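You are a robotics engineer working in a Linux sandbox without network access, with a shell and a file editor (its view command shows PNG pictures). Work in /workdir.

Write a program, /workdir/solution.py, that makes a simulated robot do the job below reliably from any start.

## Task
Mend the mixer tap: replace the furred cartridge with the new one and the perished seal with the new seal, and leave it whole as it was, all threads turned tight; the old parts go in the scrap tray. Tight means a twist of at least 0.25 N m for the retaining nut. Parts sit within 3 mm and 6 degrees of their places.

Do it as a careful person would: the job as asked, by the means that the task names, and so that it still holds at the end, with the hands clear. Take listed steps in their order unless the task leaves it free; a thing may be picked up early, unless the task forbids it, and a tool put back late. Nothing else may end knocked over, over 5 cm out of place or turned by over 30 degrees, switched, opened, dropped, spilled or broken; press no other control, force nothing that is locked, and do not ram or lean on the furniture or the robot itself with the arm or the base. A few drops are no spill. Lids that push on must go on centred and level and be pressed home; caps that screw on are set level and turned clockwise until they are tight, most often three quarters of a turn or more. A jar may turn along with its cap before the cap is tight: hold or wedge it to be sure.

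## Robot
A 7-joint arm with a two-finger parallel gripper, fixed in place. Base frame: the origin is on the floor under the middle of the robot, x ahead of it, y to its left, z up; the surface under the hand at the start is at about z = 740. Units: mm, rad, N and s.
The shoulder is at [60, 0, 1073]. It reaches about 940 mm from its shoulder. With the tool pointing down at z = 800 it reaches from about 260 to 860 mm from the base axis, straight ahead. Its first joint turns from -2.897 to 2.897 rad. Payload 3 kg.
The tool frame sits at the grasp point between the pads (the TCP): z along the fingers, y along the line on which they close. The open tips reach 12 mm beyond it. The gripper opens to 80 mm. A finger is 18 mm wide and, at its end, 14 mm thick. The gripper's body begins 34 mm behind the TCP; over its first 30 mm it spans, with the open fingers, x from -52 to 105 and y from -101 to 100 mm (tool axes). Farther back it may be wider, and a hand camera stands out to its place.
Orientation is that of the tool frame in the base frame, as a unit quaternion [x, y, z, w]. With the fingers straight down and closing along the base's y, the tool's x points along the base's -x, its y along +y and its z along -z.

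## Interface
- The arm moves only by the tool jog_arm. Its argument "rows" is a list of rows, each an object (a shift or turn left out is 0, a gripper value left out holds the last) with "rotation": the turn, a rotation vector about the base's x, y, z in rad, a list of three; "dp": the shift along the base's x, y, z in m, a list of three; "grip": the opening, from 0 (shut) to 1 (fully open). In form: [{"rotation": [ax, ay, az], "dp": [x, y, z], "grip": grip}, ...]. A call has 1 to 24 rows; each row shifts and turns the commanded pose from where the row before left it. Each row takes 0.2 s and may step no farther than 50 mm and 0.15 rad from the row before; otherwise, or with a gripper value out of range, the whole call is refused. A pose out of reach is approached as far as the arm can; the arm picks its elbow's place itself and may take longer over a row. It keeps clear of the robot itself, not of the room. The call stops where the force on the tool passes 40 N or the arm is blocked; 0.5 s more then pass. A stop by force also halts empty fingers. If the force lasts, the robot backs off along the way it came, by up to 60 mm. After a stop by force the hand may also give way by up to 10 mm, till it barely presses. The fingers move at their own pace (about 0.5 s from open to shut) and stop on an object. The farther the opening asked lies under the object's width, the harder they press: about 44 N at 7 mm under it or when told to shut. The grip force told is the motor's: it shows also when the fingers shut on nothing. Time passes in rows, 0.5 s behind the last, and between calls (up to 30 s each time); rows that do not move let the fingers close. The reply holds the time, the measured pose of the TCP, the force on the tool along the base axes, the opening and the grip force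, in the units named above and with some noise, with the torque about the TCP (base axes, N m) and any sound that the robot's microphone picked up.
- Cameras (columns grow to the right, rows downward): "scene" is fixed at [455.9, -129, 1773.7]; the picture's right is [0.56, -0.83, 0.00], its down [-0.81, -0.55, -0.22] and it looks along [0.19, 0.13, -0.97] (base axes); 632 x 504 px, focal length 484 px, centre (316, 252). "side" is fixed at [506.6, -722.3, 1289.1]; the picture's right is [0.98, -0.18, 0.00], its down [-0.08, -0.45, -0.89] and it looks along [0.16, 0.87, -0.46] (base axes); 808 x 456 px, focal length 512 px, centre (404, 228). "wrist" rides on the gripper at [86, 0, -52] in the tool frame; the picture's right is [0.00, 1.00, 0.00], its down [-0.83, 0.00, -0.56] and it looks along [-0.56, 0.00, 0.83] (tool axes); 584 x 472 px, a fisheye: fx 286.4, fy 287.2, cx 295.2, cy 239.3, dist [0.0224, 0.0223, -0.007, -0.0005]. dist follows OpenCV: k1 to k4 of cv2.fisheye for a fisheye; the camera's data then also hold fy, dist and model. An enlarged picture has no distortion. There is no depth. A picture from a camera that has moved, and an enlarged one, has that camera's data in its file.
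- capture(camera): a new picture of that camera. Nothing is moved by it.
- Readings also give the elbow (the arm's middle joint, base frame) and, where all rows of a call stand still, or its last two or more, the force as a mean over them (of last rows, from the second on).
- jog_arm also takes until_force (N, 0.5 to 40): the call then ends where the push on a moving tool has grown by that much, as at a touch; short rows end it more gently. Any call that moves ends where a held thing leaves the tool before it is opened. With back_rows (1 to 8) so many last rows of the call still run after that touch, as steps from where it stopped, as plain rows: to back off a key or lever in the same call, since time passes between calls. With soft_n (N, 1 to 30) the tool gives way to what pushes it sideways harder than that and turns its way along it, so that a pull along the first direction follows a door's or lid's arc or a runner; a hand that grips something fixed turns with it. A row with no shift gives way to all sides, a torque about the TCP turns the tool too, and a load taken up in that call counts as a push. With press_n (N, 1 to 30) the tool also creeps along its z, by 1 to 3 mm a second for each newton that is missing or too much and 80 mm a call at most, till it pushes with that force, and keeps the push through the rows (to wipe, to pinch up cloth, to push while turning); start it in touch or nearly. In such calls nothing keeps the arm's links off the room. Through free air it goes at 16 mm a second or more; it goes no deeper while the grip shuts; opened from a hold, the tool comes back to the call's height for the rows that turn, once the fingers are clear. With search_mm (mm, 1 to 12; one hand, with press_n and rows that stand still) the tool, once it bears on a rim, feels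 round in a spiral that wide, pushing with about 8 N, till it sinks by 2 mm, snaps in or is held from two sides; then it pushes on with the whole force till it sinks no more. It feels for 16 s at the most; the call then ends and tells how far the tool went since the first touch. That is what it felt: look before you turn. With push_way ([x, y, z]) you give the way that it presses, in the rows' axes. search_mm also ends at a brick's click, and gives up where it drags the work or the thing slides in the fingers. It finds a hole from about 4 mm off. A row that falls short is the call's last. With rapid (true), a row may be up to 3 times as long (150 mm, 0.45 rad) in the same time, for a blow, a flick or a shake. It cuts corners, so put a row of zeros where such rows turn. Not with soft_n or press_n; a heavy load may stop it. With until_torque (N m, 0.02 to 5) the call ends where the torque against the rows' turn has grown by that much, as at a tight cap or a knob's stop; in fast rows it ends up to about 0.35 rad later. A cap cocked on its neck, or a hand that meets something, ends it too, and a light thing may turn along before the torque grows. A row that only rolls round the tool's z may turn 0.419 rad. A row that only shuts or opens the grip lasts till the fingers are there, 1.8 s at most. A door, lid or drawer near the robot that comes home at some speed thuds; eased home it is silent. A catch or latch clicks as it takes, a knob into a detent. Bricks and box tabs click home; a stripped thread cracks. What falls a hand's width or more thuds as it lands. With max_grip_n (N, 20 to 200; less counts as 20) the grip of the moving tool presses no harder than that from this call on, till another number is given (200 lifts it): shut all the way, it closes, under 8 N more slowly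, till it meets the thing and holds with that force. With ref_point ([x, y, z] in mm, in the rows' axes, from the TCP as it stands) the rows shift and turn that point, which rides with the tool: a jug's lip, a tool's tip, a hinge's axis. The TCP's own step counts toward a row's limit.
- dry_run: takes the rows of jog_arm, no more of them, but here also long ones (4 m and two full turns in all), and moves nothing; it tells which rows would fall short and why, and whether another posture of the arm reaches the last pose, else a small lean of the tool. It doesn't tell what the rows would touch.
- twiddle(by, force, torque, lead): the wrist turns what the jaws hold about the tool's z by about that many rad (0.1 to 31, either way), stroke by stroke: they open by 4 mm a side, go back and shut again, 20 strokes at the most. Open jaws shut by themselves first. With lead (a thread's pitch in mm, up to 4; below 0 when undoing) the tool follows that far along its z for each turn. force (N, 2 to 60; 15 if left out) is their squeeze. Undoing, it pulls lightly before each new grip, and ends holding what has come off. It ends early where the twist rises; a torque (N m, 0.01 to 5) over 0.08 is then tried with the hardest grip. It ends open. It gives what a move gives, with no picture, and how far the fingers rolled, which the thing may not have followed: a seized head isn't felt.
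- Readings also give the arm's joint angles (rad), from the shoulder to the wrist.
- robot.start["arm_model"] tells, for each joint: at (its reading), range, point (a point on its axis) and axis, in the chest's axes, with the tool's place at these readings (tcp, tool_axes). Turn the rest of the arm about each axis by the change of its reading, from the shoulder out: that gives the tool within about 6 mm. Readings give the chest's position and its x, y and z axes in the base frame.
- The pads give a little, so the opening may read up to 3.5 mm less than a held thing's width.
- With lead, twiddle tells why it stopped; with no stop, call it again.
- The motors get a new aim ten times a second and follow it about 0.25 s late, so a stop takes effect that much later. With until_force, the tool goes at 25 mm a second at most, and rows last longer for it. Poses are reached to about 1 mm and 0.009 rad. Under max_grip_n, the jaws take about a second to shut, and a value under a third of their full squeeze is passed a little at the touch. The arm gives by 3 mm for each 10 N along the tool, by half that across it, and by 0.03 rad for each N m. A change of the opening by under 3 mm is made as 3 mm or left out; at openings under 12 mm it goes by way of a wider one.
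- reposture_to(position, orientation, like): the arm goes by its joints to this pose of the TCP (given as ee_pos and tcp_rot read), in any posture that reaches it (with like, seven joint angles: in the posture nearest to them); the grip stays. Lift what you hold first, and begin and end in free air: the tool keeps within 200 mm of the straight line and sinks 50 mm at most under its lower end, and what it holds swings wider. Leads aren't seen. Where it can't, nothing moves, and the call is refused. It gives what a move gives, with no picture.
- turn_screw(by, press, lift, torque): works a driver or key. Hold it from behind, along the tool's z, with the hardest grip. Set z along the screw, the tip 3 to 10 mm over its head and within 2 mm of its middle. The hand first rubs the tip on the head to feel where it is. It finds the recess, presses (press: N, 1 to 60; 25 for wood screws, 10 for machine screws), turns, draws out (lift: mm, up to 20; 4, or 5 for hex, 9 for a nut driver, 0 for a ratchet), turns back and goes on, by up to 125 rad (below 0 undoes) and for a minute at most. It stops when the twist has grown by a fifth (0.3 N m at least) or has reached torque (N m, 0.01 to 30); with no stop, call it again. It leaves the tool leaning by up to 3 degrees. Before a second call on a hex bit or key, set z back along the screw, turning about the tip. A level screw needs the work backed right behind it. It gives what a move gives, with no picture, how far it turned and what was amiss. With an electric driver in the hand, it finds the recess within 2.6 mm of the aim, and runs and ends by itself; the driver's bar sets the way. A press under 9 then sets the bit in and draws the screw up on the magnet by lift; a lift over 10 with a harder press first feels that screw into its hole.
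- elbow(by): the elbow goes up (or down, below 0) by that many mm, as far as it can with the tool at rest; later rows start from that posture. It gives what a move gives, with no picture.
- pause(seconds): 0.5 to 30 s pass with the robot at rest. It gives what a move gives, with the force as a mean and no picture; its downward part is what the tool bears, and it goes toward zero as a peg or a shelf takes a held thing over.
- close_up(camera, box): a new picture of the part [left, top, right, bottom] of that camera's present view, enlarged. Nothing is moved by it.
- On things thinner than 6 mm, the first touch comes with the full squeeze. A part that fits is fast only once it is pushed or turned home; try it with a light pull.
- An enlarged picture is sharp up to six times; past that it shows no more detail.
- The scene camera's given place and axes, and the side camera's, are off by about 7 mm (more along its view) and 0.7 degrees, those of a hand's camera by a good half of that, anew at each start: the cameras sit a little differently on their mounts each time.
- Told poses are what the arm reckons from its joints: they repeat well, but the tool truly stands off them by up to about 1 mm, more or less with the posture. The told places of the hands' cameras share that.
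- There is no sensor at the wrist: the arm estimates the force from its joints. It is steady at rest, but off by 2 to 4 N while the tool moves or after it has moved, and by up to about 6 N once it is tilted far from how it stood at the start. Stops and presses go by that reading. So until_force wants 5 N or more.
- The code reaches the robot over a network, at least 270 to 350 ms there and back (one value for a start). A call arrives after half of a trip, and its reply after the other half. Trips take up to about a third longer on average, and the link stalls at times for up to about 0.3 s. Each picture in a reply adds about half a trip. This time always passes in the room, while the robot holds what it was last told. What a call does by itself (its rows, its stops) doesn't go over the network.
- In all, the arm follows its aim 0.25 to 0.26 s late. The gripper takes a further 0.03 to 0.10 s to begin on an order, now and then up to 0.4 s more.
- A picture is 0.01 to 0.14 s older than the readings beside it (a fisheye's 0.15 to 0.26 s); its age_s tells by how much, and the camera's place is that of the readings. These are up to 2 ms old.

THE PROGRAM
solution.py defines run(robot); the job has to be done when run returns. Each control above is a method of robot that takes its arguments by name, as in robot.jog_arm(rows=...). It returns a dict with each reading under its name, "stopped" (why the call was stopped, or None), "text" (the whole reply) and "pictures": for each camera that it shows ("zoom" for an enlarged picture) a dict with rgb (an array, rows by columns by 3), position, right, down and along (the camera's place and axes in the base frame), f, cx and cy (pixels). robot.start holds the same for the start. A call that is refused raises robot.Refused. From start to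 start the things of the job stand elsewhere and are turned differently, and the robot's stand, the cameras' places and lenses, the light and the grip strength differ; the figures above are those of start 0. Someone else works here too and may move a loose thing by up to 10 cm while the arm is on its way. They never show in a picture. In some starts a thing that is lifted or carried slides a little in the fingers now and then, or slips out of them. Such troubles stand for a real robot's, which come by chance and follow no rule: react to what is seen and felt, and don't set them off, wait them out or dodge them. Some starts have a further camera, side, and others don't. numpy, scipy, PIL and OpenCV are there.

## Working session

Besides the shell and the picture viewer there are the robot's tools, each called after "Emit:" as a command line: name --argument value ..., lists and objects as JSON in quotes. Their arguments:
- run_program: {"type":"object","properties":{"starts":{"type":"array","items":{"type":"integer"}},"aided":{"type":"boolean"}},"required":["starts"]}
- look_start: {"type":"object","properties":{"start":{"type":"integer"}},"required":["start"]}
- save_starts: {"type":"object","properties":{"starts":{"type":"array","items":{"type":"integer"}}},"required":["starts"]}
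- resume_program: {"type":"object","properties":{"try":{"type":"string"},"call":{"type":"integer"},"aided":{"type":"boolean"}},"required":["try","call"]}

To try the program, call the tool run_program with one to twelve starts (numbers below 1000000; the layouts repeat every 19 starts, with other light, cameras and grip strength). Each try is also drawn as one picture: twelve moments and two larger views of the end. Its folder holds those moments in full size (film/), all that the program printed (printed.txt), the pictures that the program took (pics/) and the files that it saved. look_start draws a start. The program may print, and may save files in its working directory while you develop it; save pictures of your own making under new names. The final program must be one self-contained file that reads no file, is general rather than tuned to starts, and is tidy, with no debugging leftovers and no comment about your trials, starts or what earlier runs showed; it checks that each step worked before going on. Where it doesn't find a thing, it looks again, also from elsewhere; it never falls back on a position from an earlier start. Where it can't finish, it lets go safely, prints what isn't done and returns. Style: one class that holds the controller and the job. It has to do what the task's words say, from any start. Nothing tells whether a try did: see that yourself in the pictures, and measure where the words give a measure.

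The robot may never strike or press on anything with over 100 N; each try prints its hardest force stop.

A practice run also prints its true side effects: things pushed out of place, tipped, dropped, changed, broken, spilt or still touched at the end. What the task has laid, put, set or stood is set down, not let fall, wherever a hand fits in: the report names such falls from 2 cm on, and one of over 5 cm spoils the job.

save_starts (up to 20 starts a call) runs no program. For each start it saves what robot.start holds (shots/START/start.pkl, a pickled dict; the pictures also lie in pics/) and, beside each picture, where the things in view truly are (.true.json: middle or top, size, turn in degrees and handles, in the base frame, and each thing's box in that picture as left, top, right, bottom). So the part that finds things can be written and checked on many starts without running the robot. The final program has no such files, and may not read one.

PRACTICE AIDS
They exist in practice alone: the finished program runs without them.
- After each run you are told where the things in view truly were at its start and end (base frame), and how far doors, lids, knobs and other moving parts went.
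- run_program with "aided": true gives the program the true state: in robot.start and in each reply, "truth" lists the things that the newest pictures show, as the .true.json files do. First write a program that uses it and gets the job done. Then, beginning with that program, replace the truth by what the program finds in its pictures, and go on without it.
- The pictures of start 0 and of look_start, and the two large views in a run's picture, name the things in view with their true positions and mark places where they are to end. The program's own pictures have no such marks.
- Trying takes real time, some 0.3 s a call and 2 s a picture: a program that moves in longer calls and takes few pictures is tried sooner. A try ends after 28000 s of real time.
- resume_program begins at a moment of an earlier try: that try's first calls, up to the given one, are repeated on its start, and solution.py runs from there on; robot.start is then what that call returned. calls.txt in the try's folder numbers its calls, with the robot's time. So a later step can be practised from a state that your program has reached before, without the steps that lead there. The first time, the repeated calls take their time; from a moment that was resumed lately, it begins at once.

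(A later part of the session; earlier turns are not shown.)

```bash
cd /workdir && cat src/d_vision.py src/e_motion.py
```

```text
    # ---- Pictures

    def look(self, camera="wrist"):
        picture = self.robot.capture(camera=camera)["pictures"][camera]
        rgb = picture["rgb"]
        self.grey.setdefault(camera, np.median(rgb[rgb.max(2) > 20], axis=0))
        return self.view(picture, camera)

    def look_closely(self, point, radius):
        """An enlarged picture of the room round a point, by the hand camera."""
        lens = SimpleNamespace(**{**vars(self.lens), "pose": self.tool @ self.lens.pose})
        half = np.clip(radius * lens.focal[0] / norm(point - lens.pose[:3, 3]), 45, 225)
        limit = np.array(lens.rgb.shape[1::-1])
        centre = np.clip(project(lens, point), half, limit - half)
        corners = [int(value) for value in (*(centre - half), *(centre + half))]
        return self.view(self.robot.close_up(camera="wrist", box=corners)["pictures"]["zoom"], "wrist")

    def view(self, picture, camera):
        """A picture with its camera's corrected pose, its colours and its edges (u, v, normal)."""
        pose = np.eye(4)
        pose[:3] = np.column_stack([picture[key] for key in ("right", "down", "along", "position")])
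        if camera == "wrist":
            pose = self.tool @ self.mount @ inv(self.tool) @ pose
        rgb = np.asarray(picture["rgb"], np.float32)
        smooth = cv2.GaussianBlur(rgb, (0, 0), 1.3 if picture["f"] > 700 else 0.8)
        hsv = cv2.cvtColor(smooth / np.float32(self.grey[camera]), cv2.COLOR_RGB2HSV)
        red, green, blue = np.moveaxis(np.log(smooth + 25), 2, 0)
        layers = np.dstack([(red + green + blue) / 3, (red - green) / 2, (green - blue) / 2]) * 2500
        du, dv = cv2.Sobel(layers, -1, 1, 0), cv2.Sobel(layers, -1, 0, 1)
        strongest = (du ** 2 + dv ** 2).argmax(2)[..., None]
        du, dv = (np.take_along_axis(slope, strongest, 2)[..., 0] for slope in (du, dv))
        grain = np.median(np.hypot(du, dv)[rgb.max(2) > 8])
        v, u = np.nonzero(cv2.Canny(np.int16(du), np.int16(dv), 2.6 * grain, 4.5 * grain, L2gradient=True))
        return SimpleNamespace(
            camera=camera, rgb=rgb, pose=shifted(pose, self.drift.get(camera, 0)),
            focal=np.array([picture["f"], picture.get("fy", picture["f"])]),
            centre=np.array([picture["cx"], picture["cy"]]),
            dist=picture["dist"] if picture.get("model") == "fisheye" else None,
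            tool=self.tool, width=self.width, hue=(hsv[..., 0] + 40) % 360 - 40, saturation=hsv[..., 1],
            edges=np.c_[u, v, np.arctan2(dv[v, u], du[v, u])])

    def evidence(self, item, view, raised=False):
        """What a view offers for one thing, without what other things cover or explain."""
        covers = []
        if view.camera == "wrist":
            covers = [(PALM, view.tool)] + [(FINGER, view.tool @ frame(yaw=turn) @ frame((0, view.width / 2, 0)))
                                            for turn in (0, np.pi)]
        if not raised:
            others = [self.tap, self.leaflet, *self.parts]
            covers += [(BODY if other is self.tap else other.shape, other.pose) for other in others
                       if other is not item and other.pose is not None]
        hidden = np.ones(view.hue.shape, np.uint8)
        hidden[2:-2, 2:-2] = 0
        for shape, pose in covers:
            for piece in shape:
                points = placed(pose, piece.skin)
                points = points[placed(inv(view.pose), points)[:, 2] > 5]
                for strip in np.array_split(points[np.argsort(points @ pose[:3, 1])], 1 + len(points) // 300):
                    if len(strip) > 2:
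                        cv2.fillConvexPoly(hidden, cv2.convexHull(np.int32(project(view, strip))), 1)
        hue_from, hue_to, least, most = COLOURS[item.colour]
        coloured = np.uint8((view.hue >= hue_from) & (view.hue <= hue_to) & (hidden == 0)
                            & (view.saturation >= least) & (view.saturation <= most))
        edges = view.edges[sampled(hidden, view.edges) == 0]
        gaps = np.ones((12, *hidden.shape), np.float32)
        for index, gap in enumerate(gaps):
            u, v, _ = edges[abs(np.sin(edges[:, 2] - index * np.pi / 12)) < 0.3].astype(int).T
            gap[v, u] = 0
            gap[:] = cv2.distanceTransform(np.uint8(gap), cv2.DIST_L2, 3).clip(0, 999)
        return SimpleNamespace(**{**vars(view), "edges": edges}, hidden=hidden, gaps=gaps,
                               coloured=cv2.dilate(coloured, np.ones((3, 3))))

    # ---- Matching shapes to pictures

    @staticmethod
    def trace(item, pose, seen):
        """A thing's edge points, their pixels and normals, and how the pixels follow a shift."""
        lines = contour(item.shape, placed(inv(pose), seen.pose[:3, 3]))
        points = placed(pose, lines[:, :3])
        pixels = project(seen, points)
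        along = project(seen, placed(pose, lines[:, :3] + 0.1 * lines[:, 3:])) - pixels
        follow = np.stack([project(seen, points + step) - pixels for step in np.eye(3)], -1)
        return points, pixels, heading(along.T) + np.pi / 2, follow

    @staticmethod
    def colour_fit(item, seen, pixels):
        share = sampled(seen.coloured, pixels).sum(-1) / (1 + (sampled(seen.hidden, pixels) == 0).sum(-1))
        return np.minimum(1, share / (0.6 if item.colour == "grey" else 0.25))

    def slide(self, item, pose, seen, offsets, tolerance):
        """The best (score, pose) among shifted copies of a pose."""
        _, pixels, normals, follow = self.trace(item, pose, seen)
        some = np.linspace(0, len(pixels) - 1, 90).astype(int)
        pixels = pixels[some] + np.einsum("nij,kj->kni", follow[some], offsets)
        gaps = sampled(seen.gaps, pixels, np.round(normals[some] * 12 / np.pi).astype(int) % 12)
        near = 1 / (1 + (gaps / max(1.5, tolerance * scale(seen, pose[:3, 3]))) ** 2)
        scores = np.where(sampled(seen.hidden, pixels), 0.35, near).mean(1) * self.colour_fit(item, seen, pixels)
        return scores.max(), shifted(pose, offsets[scores.argmax()])

    def settle(self, item, pose, views, slack, axes=np.eye(3)):
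        """Draws a pose onto the edges, as far as six allowances let it; gives (score, pose)."""
        middle = placed(pose, item.middle)
        stiffness = np.diag(1 / np.square(slack))
        total = np.zeros(6)
        for tolerance in item.step * np.array([1, 0.8, 0.6, 0.4, 0.3, 0.2, 0.15, 0.15, 0.25]):
            matrix, pull, score, count = stiffness.copy(), -stiffness @ total, 0, 0
            for seen in views:
                points, pixels, normals, follow = self.trace(item, pose, seen)
                zoom = scale(seen, middle)
                reach = max(1.2, tolerance * zoom)
                edges = seen.edges[(abs(seen.edges[:, :2] - pixels.mean(0)) < np.ptp(pixels, axis=0)).all(1)]
                if len(edges) == 0:
                    return 0, pose
                keys = [np.c_[at / reach, 1.5 * np.cos(2 * angle), 1.5 * np.sin(2 * angle)]
                        for at, angle in ((edges[:, :2], edges[:, 2]), (pixels, normals))]
                gaps, nearest = cKDTree(keys[0]).query(keys[1])
                shown = sampled(seen.hidden, pixels) == 0
                weights = np.exp(-gaps ** 2 / 2) * shown
                across = np.c_[np.cos(normals), np.sin(normals)] / zoom
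                misses = ((edges[nearest, :2] - pixels) * across).sum(1)
                slopes = np.einsum("ni,nij->nj", across, follow)
                slopes = np.c_[slopes @ axes, np.cross(points - middle, slopes) @ axes]
                trust = weights * (zoom / reach) ** 2 / 10
                matrix += slopes.T @ (slopes * trust[:, None])
                pull += slopes.T @ (misses * trust)
                score += weights.sum() * self.colour_fit(item, seen, project(seen, placed(pose, item.skin)))
                count += shown.sum() + 0.3 * (~shown).sum()
            step = np.linalg.solve(matrix, pull)
            total += step
            pose = frame(middle) @ twist(np.r_[axes @ step[:3], axes @ step[3:]]) @ frame(-middle) @ pose
            middle = placed(pose, item.middle)
        return score / count, pose

    def match(self, item, seen, poses, offsets, slack=(8, 8, 8, 0.2, 0.2, 0.2), axes=np.eye(3)):
        """The best (score, pose) near any of some poses, shifted by any of some offsets."""
        guesses = sorted((self.slide(item, pose, seen, offsets, 0.7 * item.step) for pose in poses),
                         key=lambda guess: -guess[0])
        return max((self.settle(item, pose, [seen], slack, axes) for _, pose in guesses[:4]),
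                   key=lambda result: result[0])

    def match_resting(self, item, seen, place):
        """The best (score, pose) of a thing that lies, any way it can, about a place."""
        loose = any(item is part for part in self.parts)
        slack = (8, 8, 8, 0.2, 0.2, 0.2) if loose else (30, 30, 2, 0.003, 0.003, 0.2)
        poses = [shifted(rest, place) for rest in item.rests]
        return self.match(item, seen, poses, disc(13 * item.step, item.step), slack)

    def scan(self, item, view, place, radius):
        """The poses, best first, at which a wide view seems to show a thing round a place."""
        seen = self.evidence(item, view)
        v, u = np.nonzero(seen.coloured)
        patches, edges = cKDTree(np.c_[u, v]), cKDTree(seen.edges[:, :2])
        tiles = []
        for offset in disc(radius, 18 * item.step):
            tile = np.array([*place[:2], self.table]) + offset
            pixel, zoom = project(seen, tile + 15 * UP), scale(seen, tile)
            window = max(item.size, 40) * zoom
            area = patches.query_ball_point(pixel, window, return_length=True) / zoom ** 2
            length = edges.query_ball_point(pixel, window, return_length=True) / zoom
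            if area >= item.patch and length > 3 * item.size and norm(tile[:2]) > 230:
                tiles.append((norm(offset) - 150 * min(area / (item.patch + 1), 2), tile))
        found = []
        for _, tile in sorted(tiles, key=lambda entry: entry[0])[:36]:
            score, pose = self.match_resting(item, seen, tile)
            if score > 0.7 * FOUND:
                tile = np.array([*placed(pose, item.middle)[:2], self.table])
                found.append(self.match_resting(item, seen, tile))
                if found[-1][0] > 1.25 * FOUND:
                    break
        poses = []
        for score, pose in sorted(found, key=lambda result: -result[0]):
            if score > 0.75 * FOUND and all(norm(pose[:2, 3] - other[:2, 3]) > 30 for other in poses):
                poses.append(pose)
        self.scores = sorted([round(float(f[0]),2) for f in found])[::-1][:4]  # DEV
        return poses[:3]

    # ---- Moving

    @property
    def tool(self):
        turn = Rotation.from_quat(self.reading["tcp_rot"]).as_rotvec()
        return twist(np.r_[self.reading["ee_pos"], turn])

    @property
    def width(self):
        return self.reading["gripper_width"]

    def command(self, name, **arguments):
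        """Runs one control and gives the reason why it stopped, if it did."""
        try:
            self.reading = getattr(self.robot, name)(**arguments)
        except self.robot.Refused as refusal:
            raise RuntimeError(f"the robot refused {name}: {refusal}") from None
        stop = self.reading["stopped"] or ""
        short = "out of reach" in self.reading["text"]
        if stop or short or name != "jog_arm" or "press_n" in arguments:
            self.aim = self.tool
        if self.held and ("left the tool" in stop or self.width < min(g[1] for g in self.held.grips) - 6):
            raise RuntimeError(f"the {self.held.name} slipped out of the fingers")
        if short or "passed its limit" in stop or "blocked" in stop:
            raise RuntimeError(f"the arm did not get through: {stop or 'out of reach'}")
        return stop

    @staticmethod
    def rows_through(poses):
        return [{"dp": ((b - a)[:3, 3] / 1000).tolist(),
                 "rotation": Rotation.from_matrix(b[:3, :3] @ a[:3, :3].T).as_rotvec().tolist()}
                for a, b in zip(poses, poses[1:])]

    def coordinates(self, pose):
        """Place, yaw, pitch and roll of a tool pose; the yaw is counted as the last joint turns."""
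        yaw, pitch, roll = Rotation.from_matrix(pose[:3, :3] * [-1, 1, -1]).as_euler("ZYX")
        middle = heading(pose[:3, 3] - self.shoulder) - np.mean(self.roll_range)
        return np.r_[pose[:3, 3], middle + wrapped(yaw - middle), pitch, roll]

    def between(self, start, goal, step, turn=0.13):
        """The poses on the straight way to a goal, without the start."""
        a, b = self.coordinates(start), self.coordinates(goal)
        count = int(max(norm((b - a)[:3]) / step, norm((b - a)[3:]) / turn)) + 1
        return [frame(q[:3], *q[3:]) @ frame(pitch=np.pi) for q in np.linspace(a, b, count + 1)[1:]]

    def move(self, *goals, step=30, **options):
        """Goes straight from goal to goal; tells whether a touch ended that early."""
        poses = [self.aim]
        for goal in goals:
            poses += self.between(poses[-1], goal, step) + [goal]
        rows = self.rows_through(poses[:-1])
        for first in range(0, len(rows), 24):
            self.aim = poses[min(first + 24, len(rows))]
            if self.command("jog_arm", rows=rows[first:first + 24], **options):
                return True
        if norm((self.aim - self.tool)[:3, 3]) > 12 or abs(self.aim - self.tool)[:3, :3].max() > 0.1:
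            self.aim = self.tool
            raise RuntimeError("the arm fell short of its goal")
        return False

    def feel(self, goal, step=3, force=6):
        """Creeps to a goal or till it touches; gives the way that is left."""
        touched = self.move(goal, step=step, until_force=force)
        return norm((goal - self.tool)[:3, 3]) if touched else 0.0

    def align(self, goal):
        """Goes to a goal close by and takes out what the arm misses it by."""
        self.move(goal, step=8)
        for _ in range(4):
            miss = (goal - self.tool)[:3, 3]
            if norm(miss[:2]) < 0.45:
                break
            self.move(shifted(self.aim, miss * (1 if norm(miss) > 1.5 else 0.6)))

    def grip(self, opening):
        self.opening = min(opening, OPEN)
        self.command("jog_arm", rows=[{"grip": self.opening / OPEN}, STILL, STILL])

    # ---- Planning

    def wrist_at(self, pose):
        flange = placed(pose, (0, 0, -self.wrist_back))
        to_elbow = self.shoulder + 150 * UP - flange
        return flange + self.wrist_aside * unit(to_elbow - (to_elbow @ pose[:3, 2]) * pose[:3, 2])

    def reaches(self, pose, spare=8):
        roll = heading(pose[:3, 3] - self.shoulder) - self.coordinates(pose)[3]
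        return (self.roll_range[0] + 0.15 < roll < self.roll_range[1] - 0.15 and norm(pose[:2, 3]) > 275
                and norm(self.wrist_at(pose) - self.shoulder) < self.arm_length - spare)

    def can_follow(self, *goals):
        """Asks the robot whether its joints allow a way through leaning poses."""
        if all(goal[2, 2] < -0.95 for goal in goals):
            return True
        poses = [self.aim]
        for goal in goals:
            poses += self.between(poses[-1], goal, 400, 1.0)
        try:
            return "would fall short" not in self.robot.dry_run(rows=self.rows_through(poses))
        except self.robot.Refused:
            return False

    def room(self, points, *ignored):
        """The least distance, up to 40 mm, from some points to the things on the table."""
        least = 40.0
        for item in self.things:
            if item.pose is not None and not any(item is other for other in (self.held, *ignored)):
                local = placed(inv(item.pose), points)
                local = local[(abs(local - item.middle) < item.half + least).all(1)]
                if len(local):
                    least = min(least, distance(item.shape, local).min())
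        return least

    def hand_at(self, pose, width):
        finger = FINGER_SKIN + (0, width / 2, 0)
        return np.vstack([placed(pose, np.vstack([finger, finger * (1, -1, 1), HAND])),
                          WRIST + self.wrist_at(pose)])

    def free_room(self, pose, width):
        """The room round the hand and what it holds, the table included."""
        points = self.hand_at(pose, width)
        if self.held:
            points = np.vstack([points, placed(pose @ self.hold, self.held.skin)])
        return min(self.room(points), points[:, 2].min() - self.table)

    def ease(self, pose, width, part):
        """How well the hand fits in where it takes or leaves a part: above 0 if it does at all."""
        points = self.hand_at(pose, width)
        fingers, rest = np.split(points, [2 * len(FINGER_SKIN)])
        if rest[:, 2].min() < self.table + 1:
            return -1
        low = fingers[:, 2] < fingers[:, 2].min() + 12
        fingers[:, 2] = np.maximum(fingers[:, 2], fingers[:, 2].min() + 4.5)
        above = self.room(np.vstack([fingers[~low], rest]), part) - 4
        tips = self.room(fingers[low], part) - 1.5 if above > 0 else -1
        return min(above, 12) + min(tips, 6) if tips > 0 else -1

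    def floor(self, pose, width, lowest):
        """How low the tool can sink from above onto a pose's place with room to spare."""
        height = max(self.table + 330, lowest)
        level = None
        while True:
            spare = self.free_room(shifted(pose, UP * (height - pose[2, 3])), width) - 9
            if spare < 0:
                return level
            if height <= lowest:
                return lowest
            level, height = height, max(lowest, height - max(spare, 6))

    def route(self, goal):
        """The corners of the lowest way to a goal that passes over everything, or None."""
        poses = [self.aim, *self.between(self.aim, goal, 14, 0.12)]
        floors = [self.floor(pose, self.width, min(self.aim[2, 3], goal[2, 3])) for pose in poses]
        if None in floors:
            return None
        floors = np.array([self.aim[2, 3], *np.maximum(floors[1:], floors[:-1]), goal[2, 3]])
        levels = np.minimum(np.maximum.accumulate(floors), np.maximum.accumulate(floors[::-1])[::-1])[1:-1]
        corners, first = [], 0
        for last in range(1, len(poses)):
            if last == len(levels) or np.ptp(levels[first:last + 1]) > 25:
                level = levels[first:last].max()
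                corners += [shifted(poses[i], UP * (level - poses[i][2, 3])) for i in (first, last)]
                first = last
        return [*corners, goal] if all(self.reaches(corner, 2) for corner in corners[1:]) else None

    def travel(self, goal):
        """Goes to a pose in free air, by way of a place nearer the robot if need be."""
        corners = self.route(goal)
        if corners is None:
            inner = self.shoulder + unit((self.aim + goal)[:3, 3] * (1, 1, 0)) * 480
            via = tool_frame([*inner[:2], self.table + 230], self.coordinates(goal)[3])
            if self.route(via):
                self.move(*self.route(via))
                corners = self.route(goal)
        if corners is None:
            raise RuntimeError("there is no clear way for the hand")
        self.move(*corners, step=30 if self.held else 42)

    def can_hover(self, pose, width):
        return self.reaches(pose) and self.floor(pose, width, pose[2, 3]) == pose[2, 3]

    @staticmethod
    def best(options, worth, bonus):
        """Yields, cheapest first, the (cost, ...) options whose worth, up to a bonus, is above 0."""
        rated = []
        for option in [*sorted(options, key=lambda entry: entry[0]), (np.inf,)]:
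            rated.sort(key=lambda entry: -entry[0])
            while rated and rated[-1][0] <= option[0] - bonus:
                yield rated.pop()[1]
            gain = worth(*option[1:]) if option[1:] else 0
            if gain > 0:
                rated.append((option[0] - gain, option[1:]))
```

```bash
cd /workdir && cat tmp/core.py tmp/off.py tmp/t1.py tmp/fit.py base.py aided_step.py dev_util.py last.sh montage.py
```

```text
import sys; sys.path.insert(0,'/workdir')
import pickle
from PIL import Image
from montage import montage
exec(open('/workdir/src/a_geometry.py').read()+open('/workdir/src/b_things.py').read())
np.set_printoptions(precision=2,suppress=True,linewidth=200)
def toolpose(l):
    T=np.eye(4); T[:3,:3]=Rotation.from_quat(l['q']).as_matrix(); T[:3,3]=l['p']; return T
def mkview(l,mount=np.eye(4)):
    p=l['pic']; T=np.eye(4); T[:3]=np.column_stack([p[k] for k in ('right','down','along','position')])
    tool=toolpose(l); onhand=norm(T[:3,3]-tool[:3,3])<130
    if onhand: T=tool@mount@inv(tool)@T
    return SimpleNamespace(rgb=p['rgb'],pose=T,tool=tool,width=l['w'],focal=np.array([p['f'],p.get('fy',p['f'])]),centre=np.array([p['cx'],p['cy']]),dist=p.get('dist'),onhand=onhand)
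def blobs(image,size):
    f=cv2.GaussianBlur(image,(0,0),size)
    xx,yy,xy=(cv2.Sobel(f,-1,*o) for o in ((2,0),(0,2),(1,1)))
    return (-(xx+yy)/2-np.hypot((xx-yy)/2,xy))*size**2
def dog(f,s): return cv2.GaussianBlur(f,(0,0),s)-cv2.GaussianBlur(f,(0,0),1.6*s)
def peak(F,uv,r):
    u,v=np.round(uv).astype(int)
    if min(u,v)<r+2 or u>F.shape[1]-r-3 or v>F.shape[0]-r-3: return None,0
    w=F[v-r:v+r+1,u-r:u+r+1]; j,i=np.unravel_index(w.argmax(),w.shape); u+=i-r; v+=j-r
    if i in (0,2*r) or j in (0,2*r): return None,0
    sub=lambda a,b,c: .5*(a-c)/(a-2*b+c)
    return np.array([u+sub(*F[v,u-1:u+2]),v+sub(*F[v-1:v+2,u])]),F[v,u]
def calibrate(V,tap,verbose=False):
    pts=np.r_[DOTS+[0,0,151],SCREWS]; obs=[]; Q=[]
    for k,l in enumerate(V):
        v=mkview(l); x=np.log(v.rgb.astype(np.float32)+25); r,g,b=np.moveaxis(x,2,0)
        B,R=blobs(b-(r+g)/2,2.2),blobs(r-(g+b)/2,2.2)
        uv=project(v,placed(tap,pts[:2])); d=uv[1]-uv[0]
        G=np.minimum(B,np.roll(cv2.dilate(R,np.ones((5,5))),-np.round(d[::-1]).astype(int),(0,1)))
        p,q=peak(G,uv[0],45); Q.append(q)
        F=dog(v.rgb[...,0].astype(np.float32)-v.rgb[...,2],2.3); obs+=[(k,0,peak(-F,p,4)[0]),(k,1,peak(F,p+d,5)[0])]
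    def res(x):
        C=[mkview(l,twist(x[:6])) for l in V]; P=placed(tap@frame(x[6:9],x[9]),pts)
        return np.r_[np.concatenate([project(C[k],P[j])-uv for k,j,uv in obs])/.5,x[:3]/4,x[3:6]/.006]
    sc=[1,1,1,.01,.01,.01,1,1,1,.01]
    x=least_squares(res,np.zeros(10),loss='soft_l1',x_scale=sc).x
    Q2=[]
    for k,l in enumerate(V):
        v=mkview(l,twist(x[:6])); y=np.log(v.rgb.astype(np.float32)+25); F=dog(y[...,0]-y[...,2],2.3)*4
        uv=project(v,placed(tap@frame(x[6:9],x[9]),pts))
        for j in range(2,6):
            p,q=peak(F,uv[j],8)
            if q>.15: obs.append((k,j,p)); Q2.append(q)
    x=least_squares(res,x,loss='soft_l1',x_scale=sc).x
    x=least_squares(res,x,loss='cauchy',x_scale=sc,f_scale=2).x
    r=norm(res(x)[:-6].reshape(-1,2),axis=1)*.5
    if verbose: print(x*[1,1,1,100,100,100,1,1,1,100],len(obs),(r>1.5).sum(),np.median(r).round(2),np.min(Q).round(2),np.percentile(Q2,[0,25,50]))
    if verbose>1:
        for (k,j,uv),e in zip(obs,res(x)[:-6].reshape(-1,2)*.5): print('   ',k,j,uv,e)
    return twist(x[:6]),tap@frame(x[6:9],x[9])
RUNS=[f'runs/015_start{s}' for s in (1,2,3,5,10,14)]+[f'runs/016_start{s}' for s in (0,4,6,7,9,12,13,16)]
if __name__=='__main__':
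    out={}
    for r in RUNS:
        L=pickle.load(open(r+'/log.pkl','rb')); V=[l for l in L if l['tag']=='cal']
        t=V[0]['truth']['trim dome']; tap=frame([*t['centre'][:2],740],np.radians(t['yaw']+90))
        print(r,end=' '); out[r]=calibrate(V,tap,1+(r[-1]=='5'))
    pickle.dump(out,open('tmp/mounts.pkl','wb'))
import sys,time,pickle; sys.path.insert(0,'/workdir')
from montage import montage
from dev_util import truth0,start
from PIL import Image
exec(''.join(open(f'/workdir/src/{n}.py').read() for n in ('a_geometry','b_things','c_init','d_vision')))
np.set_printoptions(precision=2,suppress=True,linewidth=200)
class Off(TapMender):
    tool=np.eye(4); width=80
    def load(s,l,camera=None):
        T=np.eye(4); T[:3,:3]=Rotation.from_quat(l['q']).as_matrix(); T[:3,3]=l['p']; s.tool=T; s.width=l['w']
        p=l['pic']; camera=camera or ('wrist' if norm(p['position']-T[:3,3])<130 else 'scene')
        s.grey.setdefault(camera,np.median(p['rgb'][p['rgb'].max(2)>20],axis=0)); return s.view(p,camera)
    def reset(s):
        s.grey={}; s.mount=np.eye(4); s.drift={}
        for t in s.things: t.pose=None
    def by(s,n): return {t.name:t for t in s.things}[{'mixer handle':'handle','tap leaflet':'leaflet'}.get(n,n)]
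    def draw(s,item,pose,view,o=None,c=(0,255,0)):
        o=view.rgb.astype(np.uint8) if o is None else o
        for u,v in s.trace(item,pose,view)[1]: cv2.circle(o,(int(u*16),int(v*16)),14,c,-1,cv2.LINE_AA,4)
        return o
t0=time.time(); m=Off(SimpleNamespace(start=start(0)))
RUNS=[f'runs/015_start{s}' for s in (1,2,3,5,10,14)]+[f'runs/016_start{s}' for s in (0,4,6,7,9,12,13,16)]
M=pickle.load(open('tmp/mounts.pkl','rb'))
from off import *
print(m.shoulder,m.arm_length,m.wrist_back,m.wrist_aside,len(HAND),len(FINGER_SKIN),[(t.name,len(t.rests),len(t.skin)) for t in m.things])
for r in RUNS:
    L=pickle.load(open(r+'/log.pkl','rb')); m.reset(); T={}
    for l in L[::-1]: T.update(l['truth'])
    v=m.load([l for l in L if l['tag']=='scene'][0]); t0=time.time()
    p=next(m.scan(m.tap,v,[600,0],700),None)
    print(r,'tap',None if p is None else (round(m.last_score,2),p[:3,3]-M[r][1][:3,3],round(heading(p[:,0]),2)),round(time.time()-t0,1))
    m.mount=M[r][0]; m.tap.pose=M[r][1]; m.table=M[r][1][2,3]
    for q in m.parts[:5]: q.pose=shifted(m.tap.pose,UP*q.seat)
    v=m.load([l for l in L if l['tag']=='over'][0])
    for n in ('tap leaflet','scrap tray','spares block','new cartridge'):
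        t=m.by(n); t0=time.time(); t.pose=next(m.scan(t,v,placed(m.tap.pose,[220 if t is m.leaflet else 0,0,0]),480),None)
        print('    ',n,None if t.pose is None else (round(float(m.last_score),2),middle_of(t)-T[n]['centre'] if n in T else 0),round(time.time()-t0,1),end=';')
    print()
from core import *
def edges(view):
    fine=view.dist is None and view.focal[0]>700
    r,g,b=np.moveaxis(np.log(cv2.GaussianBlur(view.rgb.astype(np.float32),(0,0),1.3 if fine else .8)+25),2,0)
    layers=np.dstack([(r+g+b)/3,(r-g)/2,(g-b)/2])
    gx,gy=cv2.Sobel(layers,-1,1,0),cv2.Sobel(layers,-1,0,1)
    k=(gx**2+gy**2).argmax(2)[...,None]
    gx,gy=(np.take_along_axis(g,k,2)[...,0]*2500 for g in (gx,gy))
    noise=np.median(np.hypot(gx,gy)[view.rgb.max(2)>8])
    v,u=np.nonzero(cv2.Canny(np.int16(gx),np.int16(gy),noise*2.6,noise*4.5,L2gradient=True))
    angle=np.arctan2(gy[v,u],gx[v,u])
    view.edges=np.c_[u,v,angle]; return view
def trace(shape,pose,view):
    lines=contour(shape,placed(inv(pose),view.pose[:3,3]))
    points=placed(pose,lines[:,:3]); px=project(view,points)
    al=project(view,placed(pose,lines[:,:3]+.1*lines[:,3:]))-px
    slope=np.stack([project(view,points+s)-px for s in np.eye(3)],-1)
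    return points,px,np.arctan2(al[:,1],al[:,0])+np.pi/2,slope
def match(shape,pose,view,tol):
    P,px,ang,slope=trace(shape,pose,view)
    scale=view.focal[0]/norm(pose[:3,3]-view.pose[:3,3]); t=max(tol*scale,1.0)
    key=lambda p,a:np.c_[p/t,np.cos(2*a)*1.5,np.sin(2*a)*1.5]
    e=view.edges; e=e[((e[:,:2]>px.min(0)-3*t)&(e[:,:2]<px.max(0)+3*t)).all(1)]
    if len(e)==0: e=view.edges
    d,i=cKDTree(key(e[:,:2],e[:,2])).query(key(px,ang))
    n=np.c_[np.cos(ang),np.sin(ang)]
    miss=((e[i,:2]-px)*n).sum(1)/scale; J=np.einsum('ni,nij->nj',n,slope)/scale
    return P,np.exp(-d**2/2),miss,J
def refine(shape,views,pose,slack,tols=(2.5,2,1.5,1,1,.7,.5,.5)):
    total=np.zeros(6); mid=placed(pose,skin(shape).mean(0))
    for tol in tols:
        H=np.diag(1/np.square(slack)); g=-H@total; W=[]
        for v in views:
            P,w,miss,J=match(shape,pose,v,tol); J=np.c_[J,np.cross(P-mid,J)]; W.append(w)
            H=H+J.T@(J*w[:,None])/tol**2/10; g=g+J.T@(w*miss)/tol**2/10
        s=np.linalg.solve(H,g); total+=s
        pose=frame(mid)@twist(s)@frame(-mid)@pose; mid=mid+s[:3]
    return pose,np.concatenate(W).mean()
def draw(shape,pose,view,o=None,c=(0,255,0)):
    o=view.rgb.copy() if o is None else o
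    for u,v in trace(shape,pose,view)[1]: cv2.circle(o,(int(u*16),int(v*16)),14,c,-1,cv2.LINE_AA,4)
    return o
SH={'mixer handle':HANDLE,'trim dome':DOME,'retaining nut':NUT,'perished seal':SEAL,'new seal':SEAL,'furred cartridge':CARTRIDGE,'new cartridge':CARTRIDGE}
def initial(n,t,views):
    shape=SH[n]; S=skin(shape); c=(S.min(0)+S.max(0))/2; tilt=np.radians(t['tilt']); best=[]
    for yaw in (np.arange(0,6.28,.2) if t['tilt'] not in (0,180) or 'handle' in n else [0]):
        for k in ([dict(pitch=-tilt)] if not('handle' in n and 40<t['tilt']<100) else [dict(roll=tilt),dict(roll=-tilt)]):
            T=frame(t['centre'],yaw,**k)@frame(-c)
            best.append((np.mean([match(shape,T,v,2.5)[1].mean() for v in views]),len(best),T))
    return max((refine(shape,views,b[2],[5,5,5,.2,.2,.2]) for b in sorted(best)[-3:]),key=lambda x:x[1])
if __name__=='__main__':
    M=pickle.load(open('tmp/mounts.pkl','rb')); D=[]
    for r in RUNS[6:]:
        L=pickle.load(open(r+'/log.pkl','rb'))
        for n in SH:
            ls=[l for l in L if l['tag']=='zoom '+n]
            if not ls or ls[0]['truth'][n]['centre'][2]>800: continue
            views=[edges(mkview(l,M[r][0])) for l in ls]; t=ls[-1]['truth'][n]
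            T,s=initial(n,t,views); S=skin(SH[n]); c=(S.min(0)+S.max(0))/2
            print(r[5:],n,t['tilt'],round(s,2),placed(T,c)-t['centre'],np.degrees(np.arccos(T[2,2])).round(1))
            D.append((r,n,views,T,s))
    pickle.dump(D,open('tmp/zooms.pkl','wb'))
import numpy as np, cv2, time
from scipy.spatial.transform import Rotation as Rot

def down(yaw, lean=0.0):
    return Rot.from_euler('z', yaw) * Rot.from_euler('y', -lean) * Rot.from_quat([0, 1, 0, 0])

class Ex:
    def __init__(s, robot):
        s.robot = robot; s.r = robot.start; s.truth = {}
        s.note(s.r, 'start'); s.sync()
    def sync(s): s.c = s.p; s.cR = s.R
    def note(s, r, what):
        if 'ee_pos' in r: s.r = r
        for t in r.get('truth') or []: s.truth[t['name']] = t
        if 'ee_pos' in r:
            e = (s.R * down(0).inv()).as_euler('zyx', degrees=True)
            extra = [l for l in r['text'].split('\n') if l.split(':')[0] not in ('clock','ee_pos','tcp_rot','contact_force','torque','gripper_width','finger_force','joint angles','elbow','chest position','chest axes') and not l.startswith(('joints allow','stops so far'))]
            print(what, 't', r['clock'], r['ee_pos'], np.round(e, 1).tolist(), 'j7', r['joint angles'][6], 'F', r['contact_force'], 'T', r['torque'], 'w', r['gripper_width'], 'ff', r['finger_force'], *[x[:70] for x in extra])
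        return r
    @property
    def p(s): return np.array(s.r['ee_pos'], float)
    @property
    def R(s): return Rot.from_quat(s.r['tcp_rot'])
    def call(s, name, **k):
        return s.note(getattr(s.robot, name)(**k), name)
    def move(s, p=None, R=None, grip=None, step=40, turn=0.14, still=0, **k):
        p = s.c if p is None else np.array(p, float); R = s.cR if R is None else R
        dp = p - s.c; rv = (R * s.cR.inv()).as_rotvec(); s.c = p; s.cR = R
        n = int(max(1, np.ceil(np.linalg.norm(dp) / step), np.ceil(np.linalg.norm(rv) / turn)))
        rows = [dict(dp=list(dp / n / 1000), rotation=list(rv / n)) for _ in range(n)] + [dict(dp=[0, 0, 0]) for _ in range(still)]
        if grip is not None: rows[0]['grip'] = grip / 80
        for i in range(0, len(rows), 24):
            r = s.call('jog_arm', rows=rows[i:i + 24], **k)
            if r['stopped']:
                s.sync()
                assert 'as much as was asked' in r['stopped'], r['stopped']
                break
        return r
    def grip(s, w, **k):
        return s.call('jog_arm', rows=[dict(grip=w / 80), dict(dp=[0,0,0]), dict(dp=[0,0,0])], **k)
    def cap(s, c):
        return s.call('capture', camera=c)['pictures'][c]
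    def zoom(s, c, P, half):
        if c == 'wrist':
            cam = dict(s.robot.start['pictures'].get('wrist', {})) if 0 else dict(f=286.4, fy=287.2, cx=295.2, cy=239.3, dist=[0.0224, 0.0223, -0.007, -0.0005], model='fisheye')
            M = s.R.as_matrix()
            cam.update(position=s.p + M @ [86, 0, -52], right=M @ [0, 1, 0], down=M @ [-.83, 0, -.56], along=M @ [-.56, 0, .83])
        else:
            if not hasattr(s, c): setattr(s, c, s.robot.start.get('pictures', {}).get(c) or s.cap(c))
            cam = getattr(s, c)
        u, v = project(cam, P)[0]
        h = half * cam['f'] / np.linalg.norm(np.array(P) - cam['position'])
        return s.call('close_up', camera=c, box=[int(u - h), int(v - h), int(u + h), int(v + h)])['pictures']['zoom']
    def show(s, *names):
        for k, t in s.truth.items():
            if not names or any(n in k for n in names): print('   ', *t.values())

def project(cam, P):
    d = np.atleast_2d(np.array(P, float)) - cam['position']
    x, y, z = d @ cam['right'], d @ cam['down'], d @ cam['along']
    if cam.get('model') == 'fisheye':
        r = np.hypot(x, y) + 1e-9; th = np.arctan2(r, z); k = cam['dist']
        g = th * (1 + k[0] * th**2 + k[1] * th**4 + k[2] * th**6 + k[3] * th**8) / r
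    else: g = 1 / z
    return np.c_[cam['cx'] + cam['f'] * x * g, cam['cy'] + cam.get('fy', cam['f']) * y * g]
import pickle, copy
def grid(*r, d=6): return np.stack(np.meshgrid(*[np.linspace(a,b,int(abs(b-a)/d)+2) for a,b in r]),-1).reshape(-1,3)
def hand(w):
    f=np.r_[grid((-9,9),(w/2,w/2+14),(-8,12)),grid((-10,10),(w/2,w/2+26),(-34,-10))]
    return np.r_[f,f*[1,-1,1],grid((-24,24),(-102,102),(-60,-34),d=8),grid((-32,32),(-102,102),(-100,-60),d=10),grid((-52,-20),(-22,22),(-100,-38)),grid((68,105),(-16,16),(-72,-34)),grid((20,85),(-6,6),(-100,-55))]
def sdf(P,c,yaw,half):
    q=np.abs(Rot.from_euler('z',-yaw).apply(P-c))-half
def run(robot):
    log=[]
    try: job(robot,log)
    finally: pickle.dump(log,open('log.pkl','wb'))
def job(robot,log):
    e = Ex(robot)
    def rec(tag,p):
        log.append(dict(tag=tag,pic=p,p=e.p,q=e.r['tcp_rot'],w=e.r['gripper_width'],j=e.r['joint angles'],truth=copy.deepcopy(e.truth)))
    def cap(tag,c='wrist'): rec(tag,e.cap(c))
    def zoom(tag,P,h): rec(tag,e.zoom('wrist',P,h))
    T=lambda n: np.array(e.truth[n].get('centre') or e.truth[n]['top'])
    if 'trim dome' not in e.truth: cap('x','side')
    A = T('trim dome')[:2]; Y=np.radians(e.truth['trim dome']['yaw']+90)
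    u=np.array([np.cos(Y),np.sin(Y)]); v=np.array([-u[1],u[0]])
    e.move([*(u*300),1100], down(Y)); cap('scene','scene')
    e.move([*(A-u*130),1100]); cap('over')
    for d,z,yw,ln in [(30,1010,0,0),(0,950,0,0),(0,965,-1.5,0),(0,965,1.5,0),(0,965,3.0,0),(0,1010,1.5,0),(10,965,0,.4),(10,965,0,-.3)]:
        e.move([*(A-u*d),z], down(Y+yw,ln)); cap('cal')
    e.move([*A,965],down(Y))
    def clear(P):
        d=[sdf(P,[*A,800],Y,[25,25,70]),sdf(P,[*(A-u*73),845],Y,[50,23,13]),sdf(P,[*A,740],Y,[55,80,8])]
        if 'tap leaflet' in e.truth:
            t=e.truth['tap leaflet']; a=np.radians(t['yaw']+90)
            L=Rot.from_euler('z',-a).apply(P-[*t['centre'][:2],740])
            d.append(np.maximum(np.abs(L[:,1])-210,(-(L[:,0]+96)*.84+L[:,2]*.54)))
        return np.min(d)
    spots=[]
    for a,b in [(210,130),(210,0),(210,-110),(290,60),(290,-60),(290,180),(290,-180),(210,240)]:
        s=A-u*a+v*b
        if all(np.linalg.norm(s-u*k-T(n)[:2])>r for k in (0,70) for n,r in (('new cartridge',125),('new seal',110),('scrap',130))): spots.append(s)
    def lift(n,top):
        try: e.move([*e.c[:2],top],step=20); return True
        except AssertionError: lost(n); return False
    def lost(n):
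        print('SLIP',n,e.p); e.call('pause',seconds=2); e.grip(70); cap('lost '+n); cap('lost '+n,'scene'); print('LANDED',e.truth[n])
    def pick(n,dz,w,top,yaw=None,lean=0):
        yaw=Y if yaw is None else yaw
        for i in range(4):
            def G():
                t=e.truth[n]; P=T(n)+[0,0,dz]; R=down(yaw,lean)
                if n=='mixer handle':
                    assert t['tilt']<16,'tipped'
                    R=down(np.radians(t['yaw']+90),np.radians(t['tilt'])); P=T(n)+R.apply([-29,0,-5])
                else: assert t['tilt']<8,'tipped'
                return P,R
            P,R=G()
            e.move([*e.c[:2],max(950,e.c[2])]); e.move([*P[:2],e.c[2]],R,grip=w)
            if P[2]<800:
                e.move([*P[:2],875 if n=='new cartridge' else 830]); cap('look '+n)
                P2,R=G()
                if np.linalg.norm(P2-P)>3: print('MOVED',n,P,P2); continue
            else: cap('look '+n)
            e.move(P-R.apply([0,0,30]),R); e.move(P,step=10,until_force=10); e.grip(0)
            if e.r['gripper_width']<5: print('MISSED',n); e.grip(w); e.move(e.c+[0,0,80]); cap('missed'); continue
            if n=='retaining nut' and 860<P[2]<877:
                for k in range(3):
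                    r=e.call('twiddle',by=-25,force=40,lead=-1.5); e.sync()
                    if 'come off' in r['text']: break
                e.move(e.c+[0,0,14],step=5)
                j=e.r['joint angles'][6]; e.move(R=Rot.from_euler('z',j/2)*e.cR); e.move(R=down(Y))
            elif P[2]>850: e.move(e.c+[0,0,12],step=3)
            if lift(n,top): return
        assert 0,'no pick'
    def carry(n,dz,w,top,xy,R=None,**k):
        for i in range(3):
            pick(n,dz,w,top,**k)
            try: e.move([*xy,top],R or down(Y)); break
            except AssertionError: lost(n)
        cap('held '+n); print('HELD',n,np.round(e.R.inv().apply(T(n)-e.p),1),e.truth[n]['tilt'])
    def put(n,z,w):
        e.move([*e.c[:2],z+14]); e.move([*e.c[:2],z-6],step=4,until_force=6); e.grip(w); e.move(e.c+[0,0,70]); cap('put '+n)
    carry('mixer handle',0,60,935,spots[0],down(Y,.227)); put('mixer handle',758,60)
    carry('trim dome',4,70,935,spots[1]); put('trim dome',759,70)
    carry('retaining nut',6,60,932,spots[2]); put('retaining nut',756,60)
    def tray(k):
        a=np.radians(e.truth['scrap']['yaw']); return T('scrap')[:2]+k*np.array([np.cos(a),np.sin(a)]), down(a+np.pi/2)
    carry('perished seal',10,42,925,*tray(16)); put('perished seal',756,34)
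    carry('furred cartridge',14,40,930,*tray(-28)); put('furred cartridge',794,36)
    cap('scene2','scene')
    P=T('new cartridge')+[0,0,14]; H=hand(36)
    best=max((min(clear(down(Y+a,l).apply(H)+P),15)-abs(a)*2-abs(l)*20,Y+a,l) for a in np.arange(-1.8,3.3,.15) for l in (0,-.2,.2,-.4,.4))
    print('PLAN',best)
    def fit(n,z,w,press=0):
        t=T(n)+(np.r_[u*29,0] if 'handle' in n else 0)
        e.move([*(e.c[:2]+A-t[:2]),e.c[2]])
        e.move([*e.c[:2],z-8],step=4,until_force=6); print('FIT',n,e.p[2]-z)
        if e.p[2]>z+5: e.call('jog_arm',rows=[dict(dp=[0,0,0])]*4,press_n=10,search_mm=4); e.sync(); print('SEARCH',n,e.p[2]-z, e.r['text'][-300:])
        if press: e.call('jog_arm',rows=[dict(dp=[0,0,0])]*10,press_n=press); e.sync(); print('PRESS',n,e.p[2]-z, 'snap' in e.r['text'])
        if 'nut' in n:
            for k in range(4):
                r=e.call('twiddle',by=25,force=30,lead=1.5,torque=.5); e.sync()
                if r['stopped']: break
            j=e.r['joint angles'][6]; e.move(R=Rot.from_euler('z',j/2)*e.cR)
        e.grip(w); e.move([*e.c[:2],950]); e.move([*A,935+15*('handle' in n)],down(Y)); cap('fitted '+n); e.show(n)
    carry('new cartridge',14,36,930,A,down(Y,best[2]),yaw=best[1],lean=best[2]); fit('new cartridge',884,36)
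    carry('new seal',9,42,925,A); fit('new seal',881,40)
    carry('retaining nut',6,60,932,A); fit('retaining nut',880,60)
    carry('trim dome',4,70,935,A); fit('trim dome',877,70,27)
    carry('mixer handle',0,60,935,A); fit('mixer handle',907,70,27)
    e.move([*(A-u*100),1050]); cap('end','scene')
import numpy as np, cv2, json, pickle, glob
from PIL import Image
from base import project, down
from montage import montage
def truth0(s):
    T={}
    for c in ('scene','wrist','side'):
        try:
            for o in json.load(open(f'shots/{s}/pics/000_{c}.true.json'))['things']: T[o['name']]=o
        except FileNotFoundError: pass
    return T
def start(s): return pickle.load(open(f'shots/{s}/start.pkl','rb'))
def load(f):
    c={k:(np.array(v,float) if isinstance(v,list) else v) for k,v in json.load(open(f.replace('.png','.json'))).items()}
    c['rgb']=np.array(Image.open(f).convert('RGB')); return c
def ortho(cam,x0,x1,y0,y1,z,res):
    X,Y=np.meshgrid(np.arange(x1,x0,-res),np.arange(y1,y0,-res),indexing='ij')
    uv=project(cam,np.c_[X.ravel(),Y.ravel(),np.full(X.size,z)]).reshape(*X.shape,2).astype(np.float32)
    return cv2.remap(cam['rgb'],uv,None,cv2.INTER_LINEAR)
#!/bin/bash
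# last.sh W h : print log + montage of last run
d=$(ls -d runs/* | tail -1)
cut -c1-${3:-260} $d/printed.txt
python3 montage.py tmp/m1.png ${1:-1500} ${2:-300} $(ls $d/pics/*.png | grep -v /000_)
import sys
from PIL import Image, ImageDraw
def montage(files,out,W=1500,h=330):
    ims=[]
    for f in files:
        i=Image.open(f).convert('RGB') if isinstance(f,str) else Image.fromarray(f)
        i=i.resize((int(i.width*h/i.height),h),Image.LANCZOS)
        if isinstance(f,str): ImageDraw.Draw(i).text((3,3),f.replace('runs/','').replace('pics/','').replace('.png','')[-40:],fill=(255,255,0))
        ims.append(i)
    pos=[];x=y=0;mx=0
    for i in ims:
        if x+i.width>W and x>0: x=0;y+=h
        pos.append((x,y));x+=i.width;mx=max(mx,x)
    M=Image.new('RGB',(mx,y+h))
    for i,p in zip(ims,pos): M.paste(i,p)
    M.save(out)
if __name__=='__main__':
    montage(sys.argv[4:],sys.argv[1],int(sys.argv[2]),int(sys.argv[3]))
```

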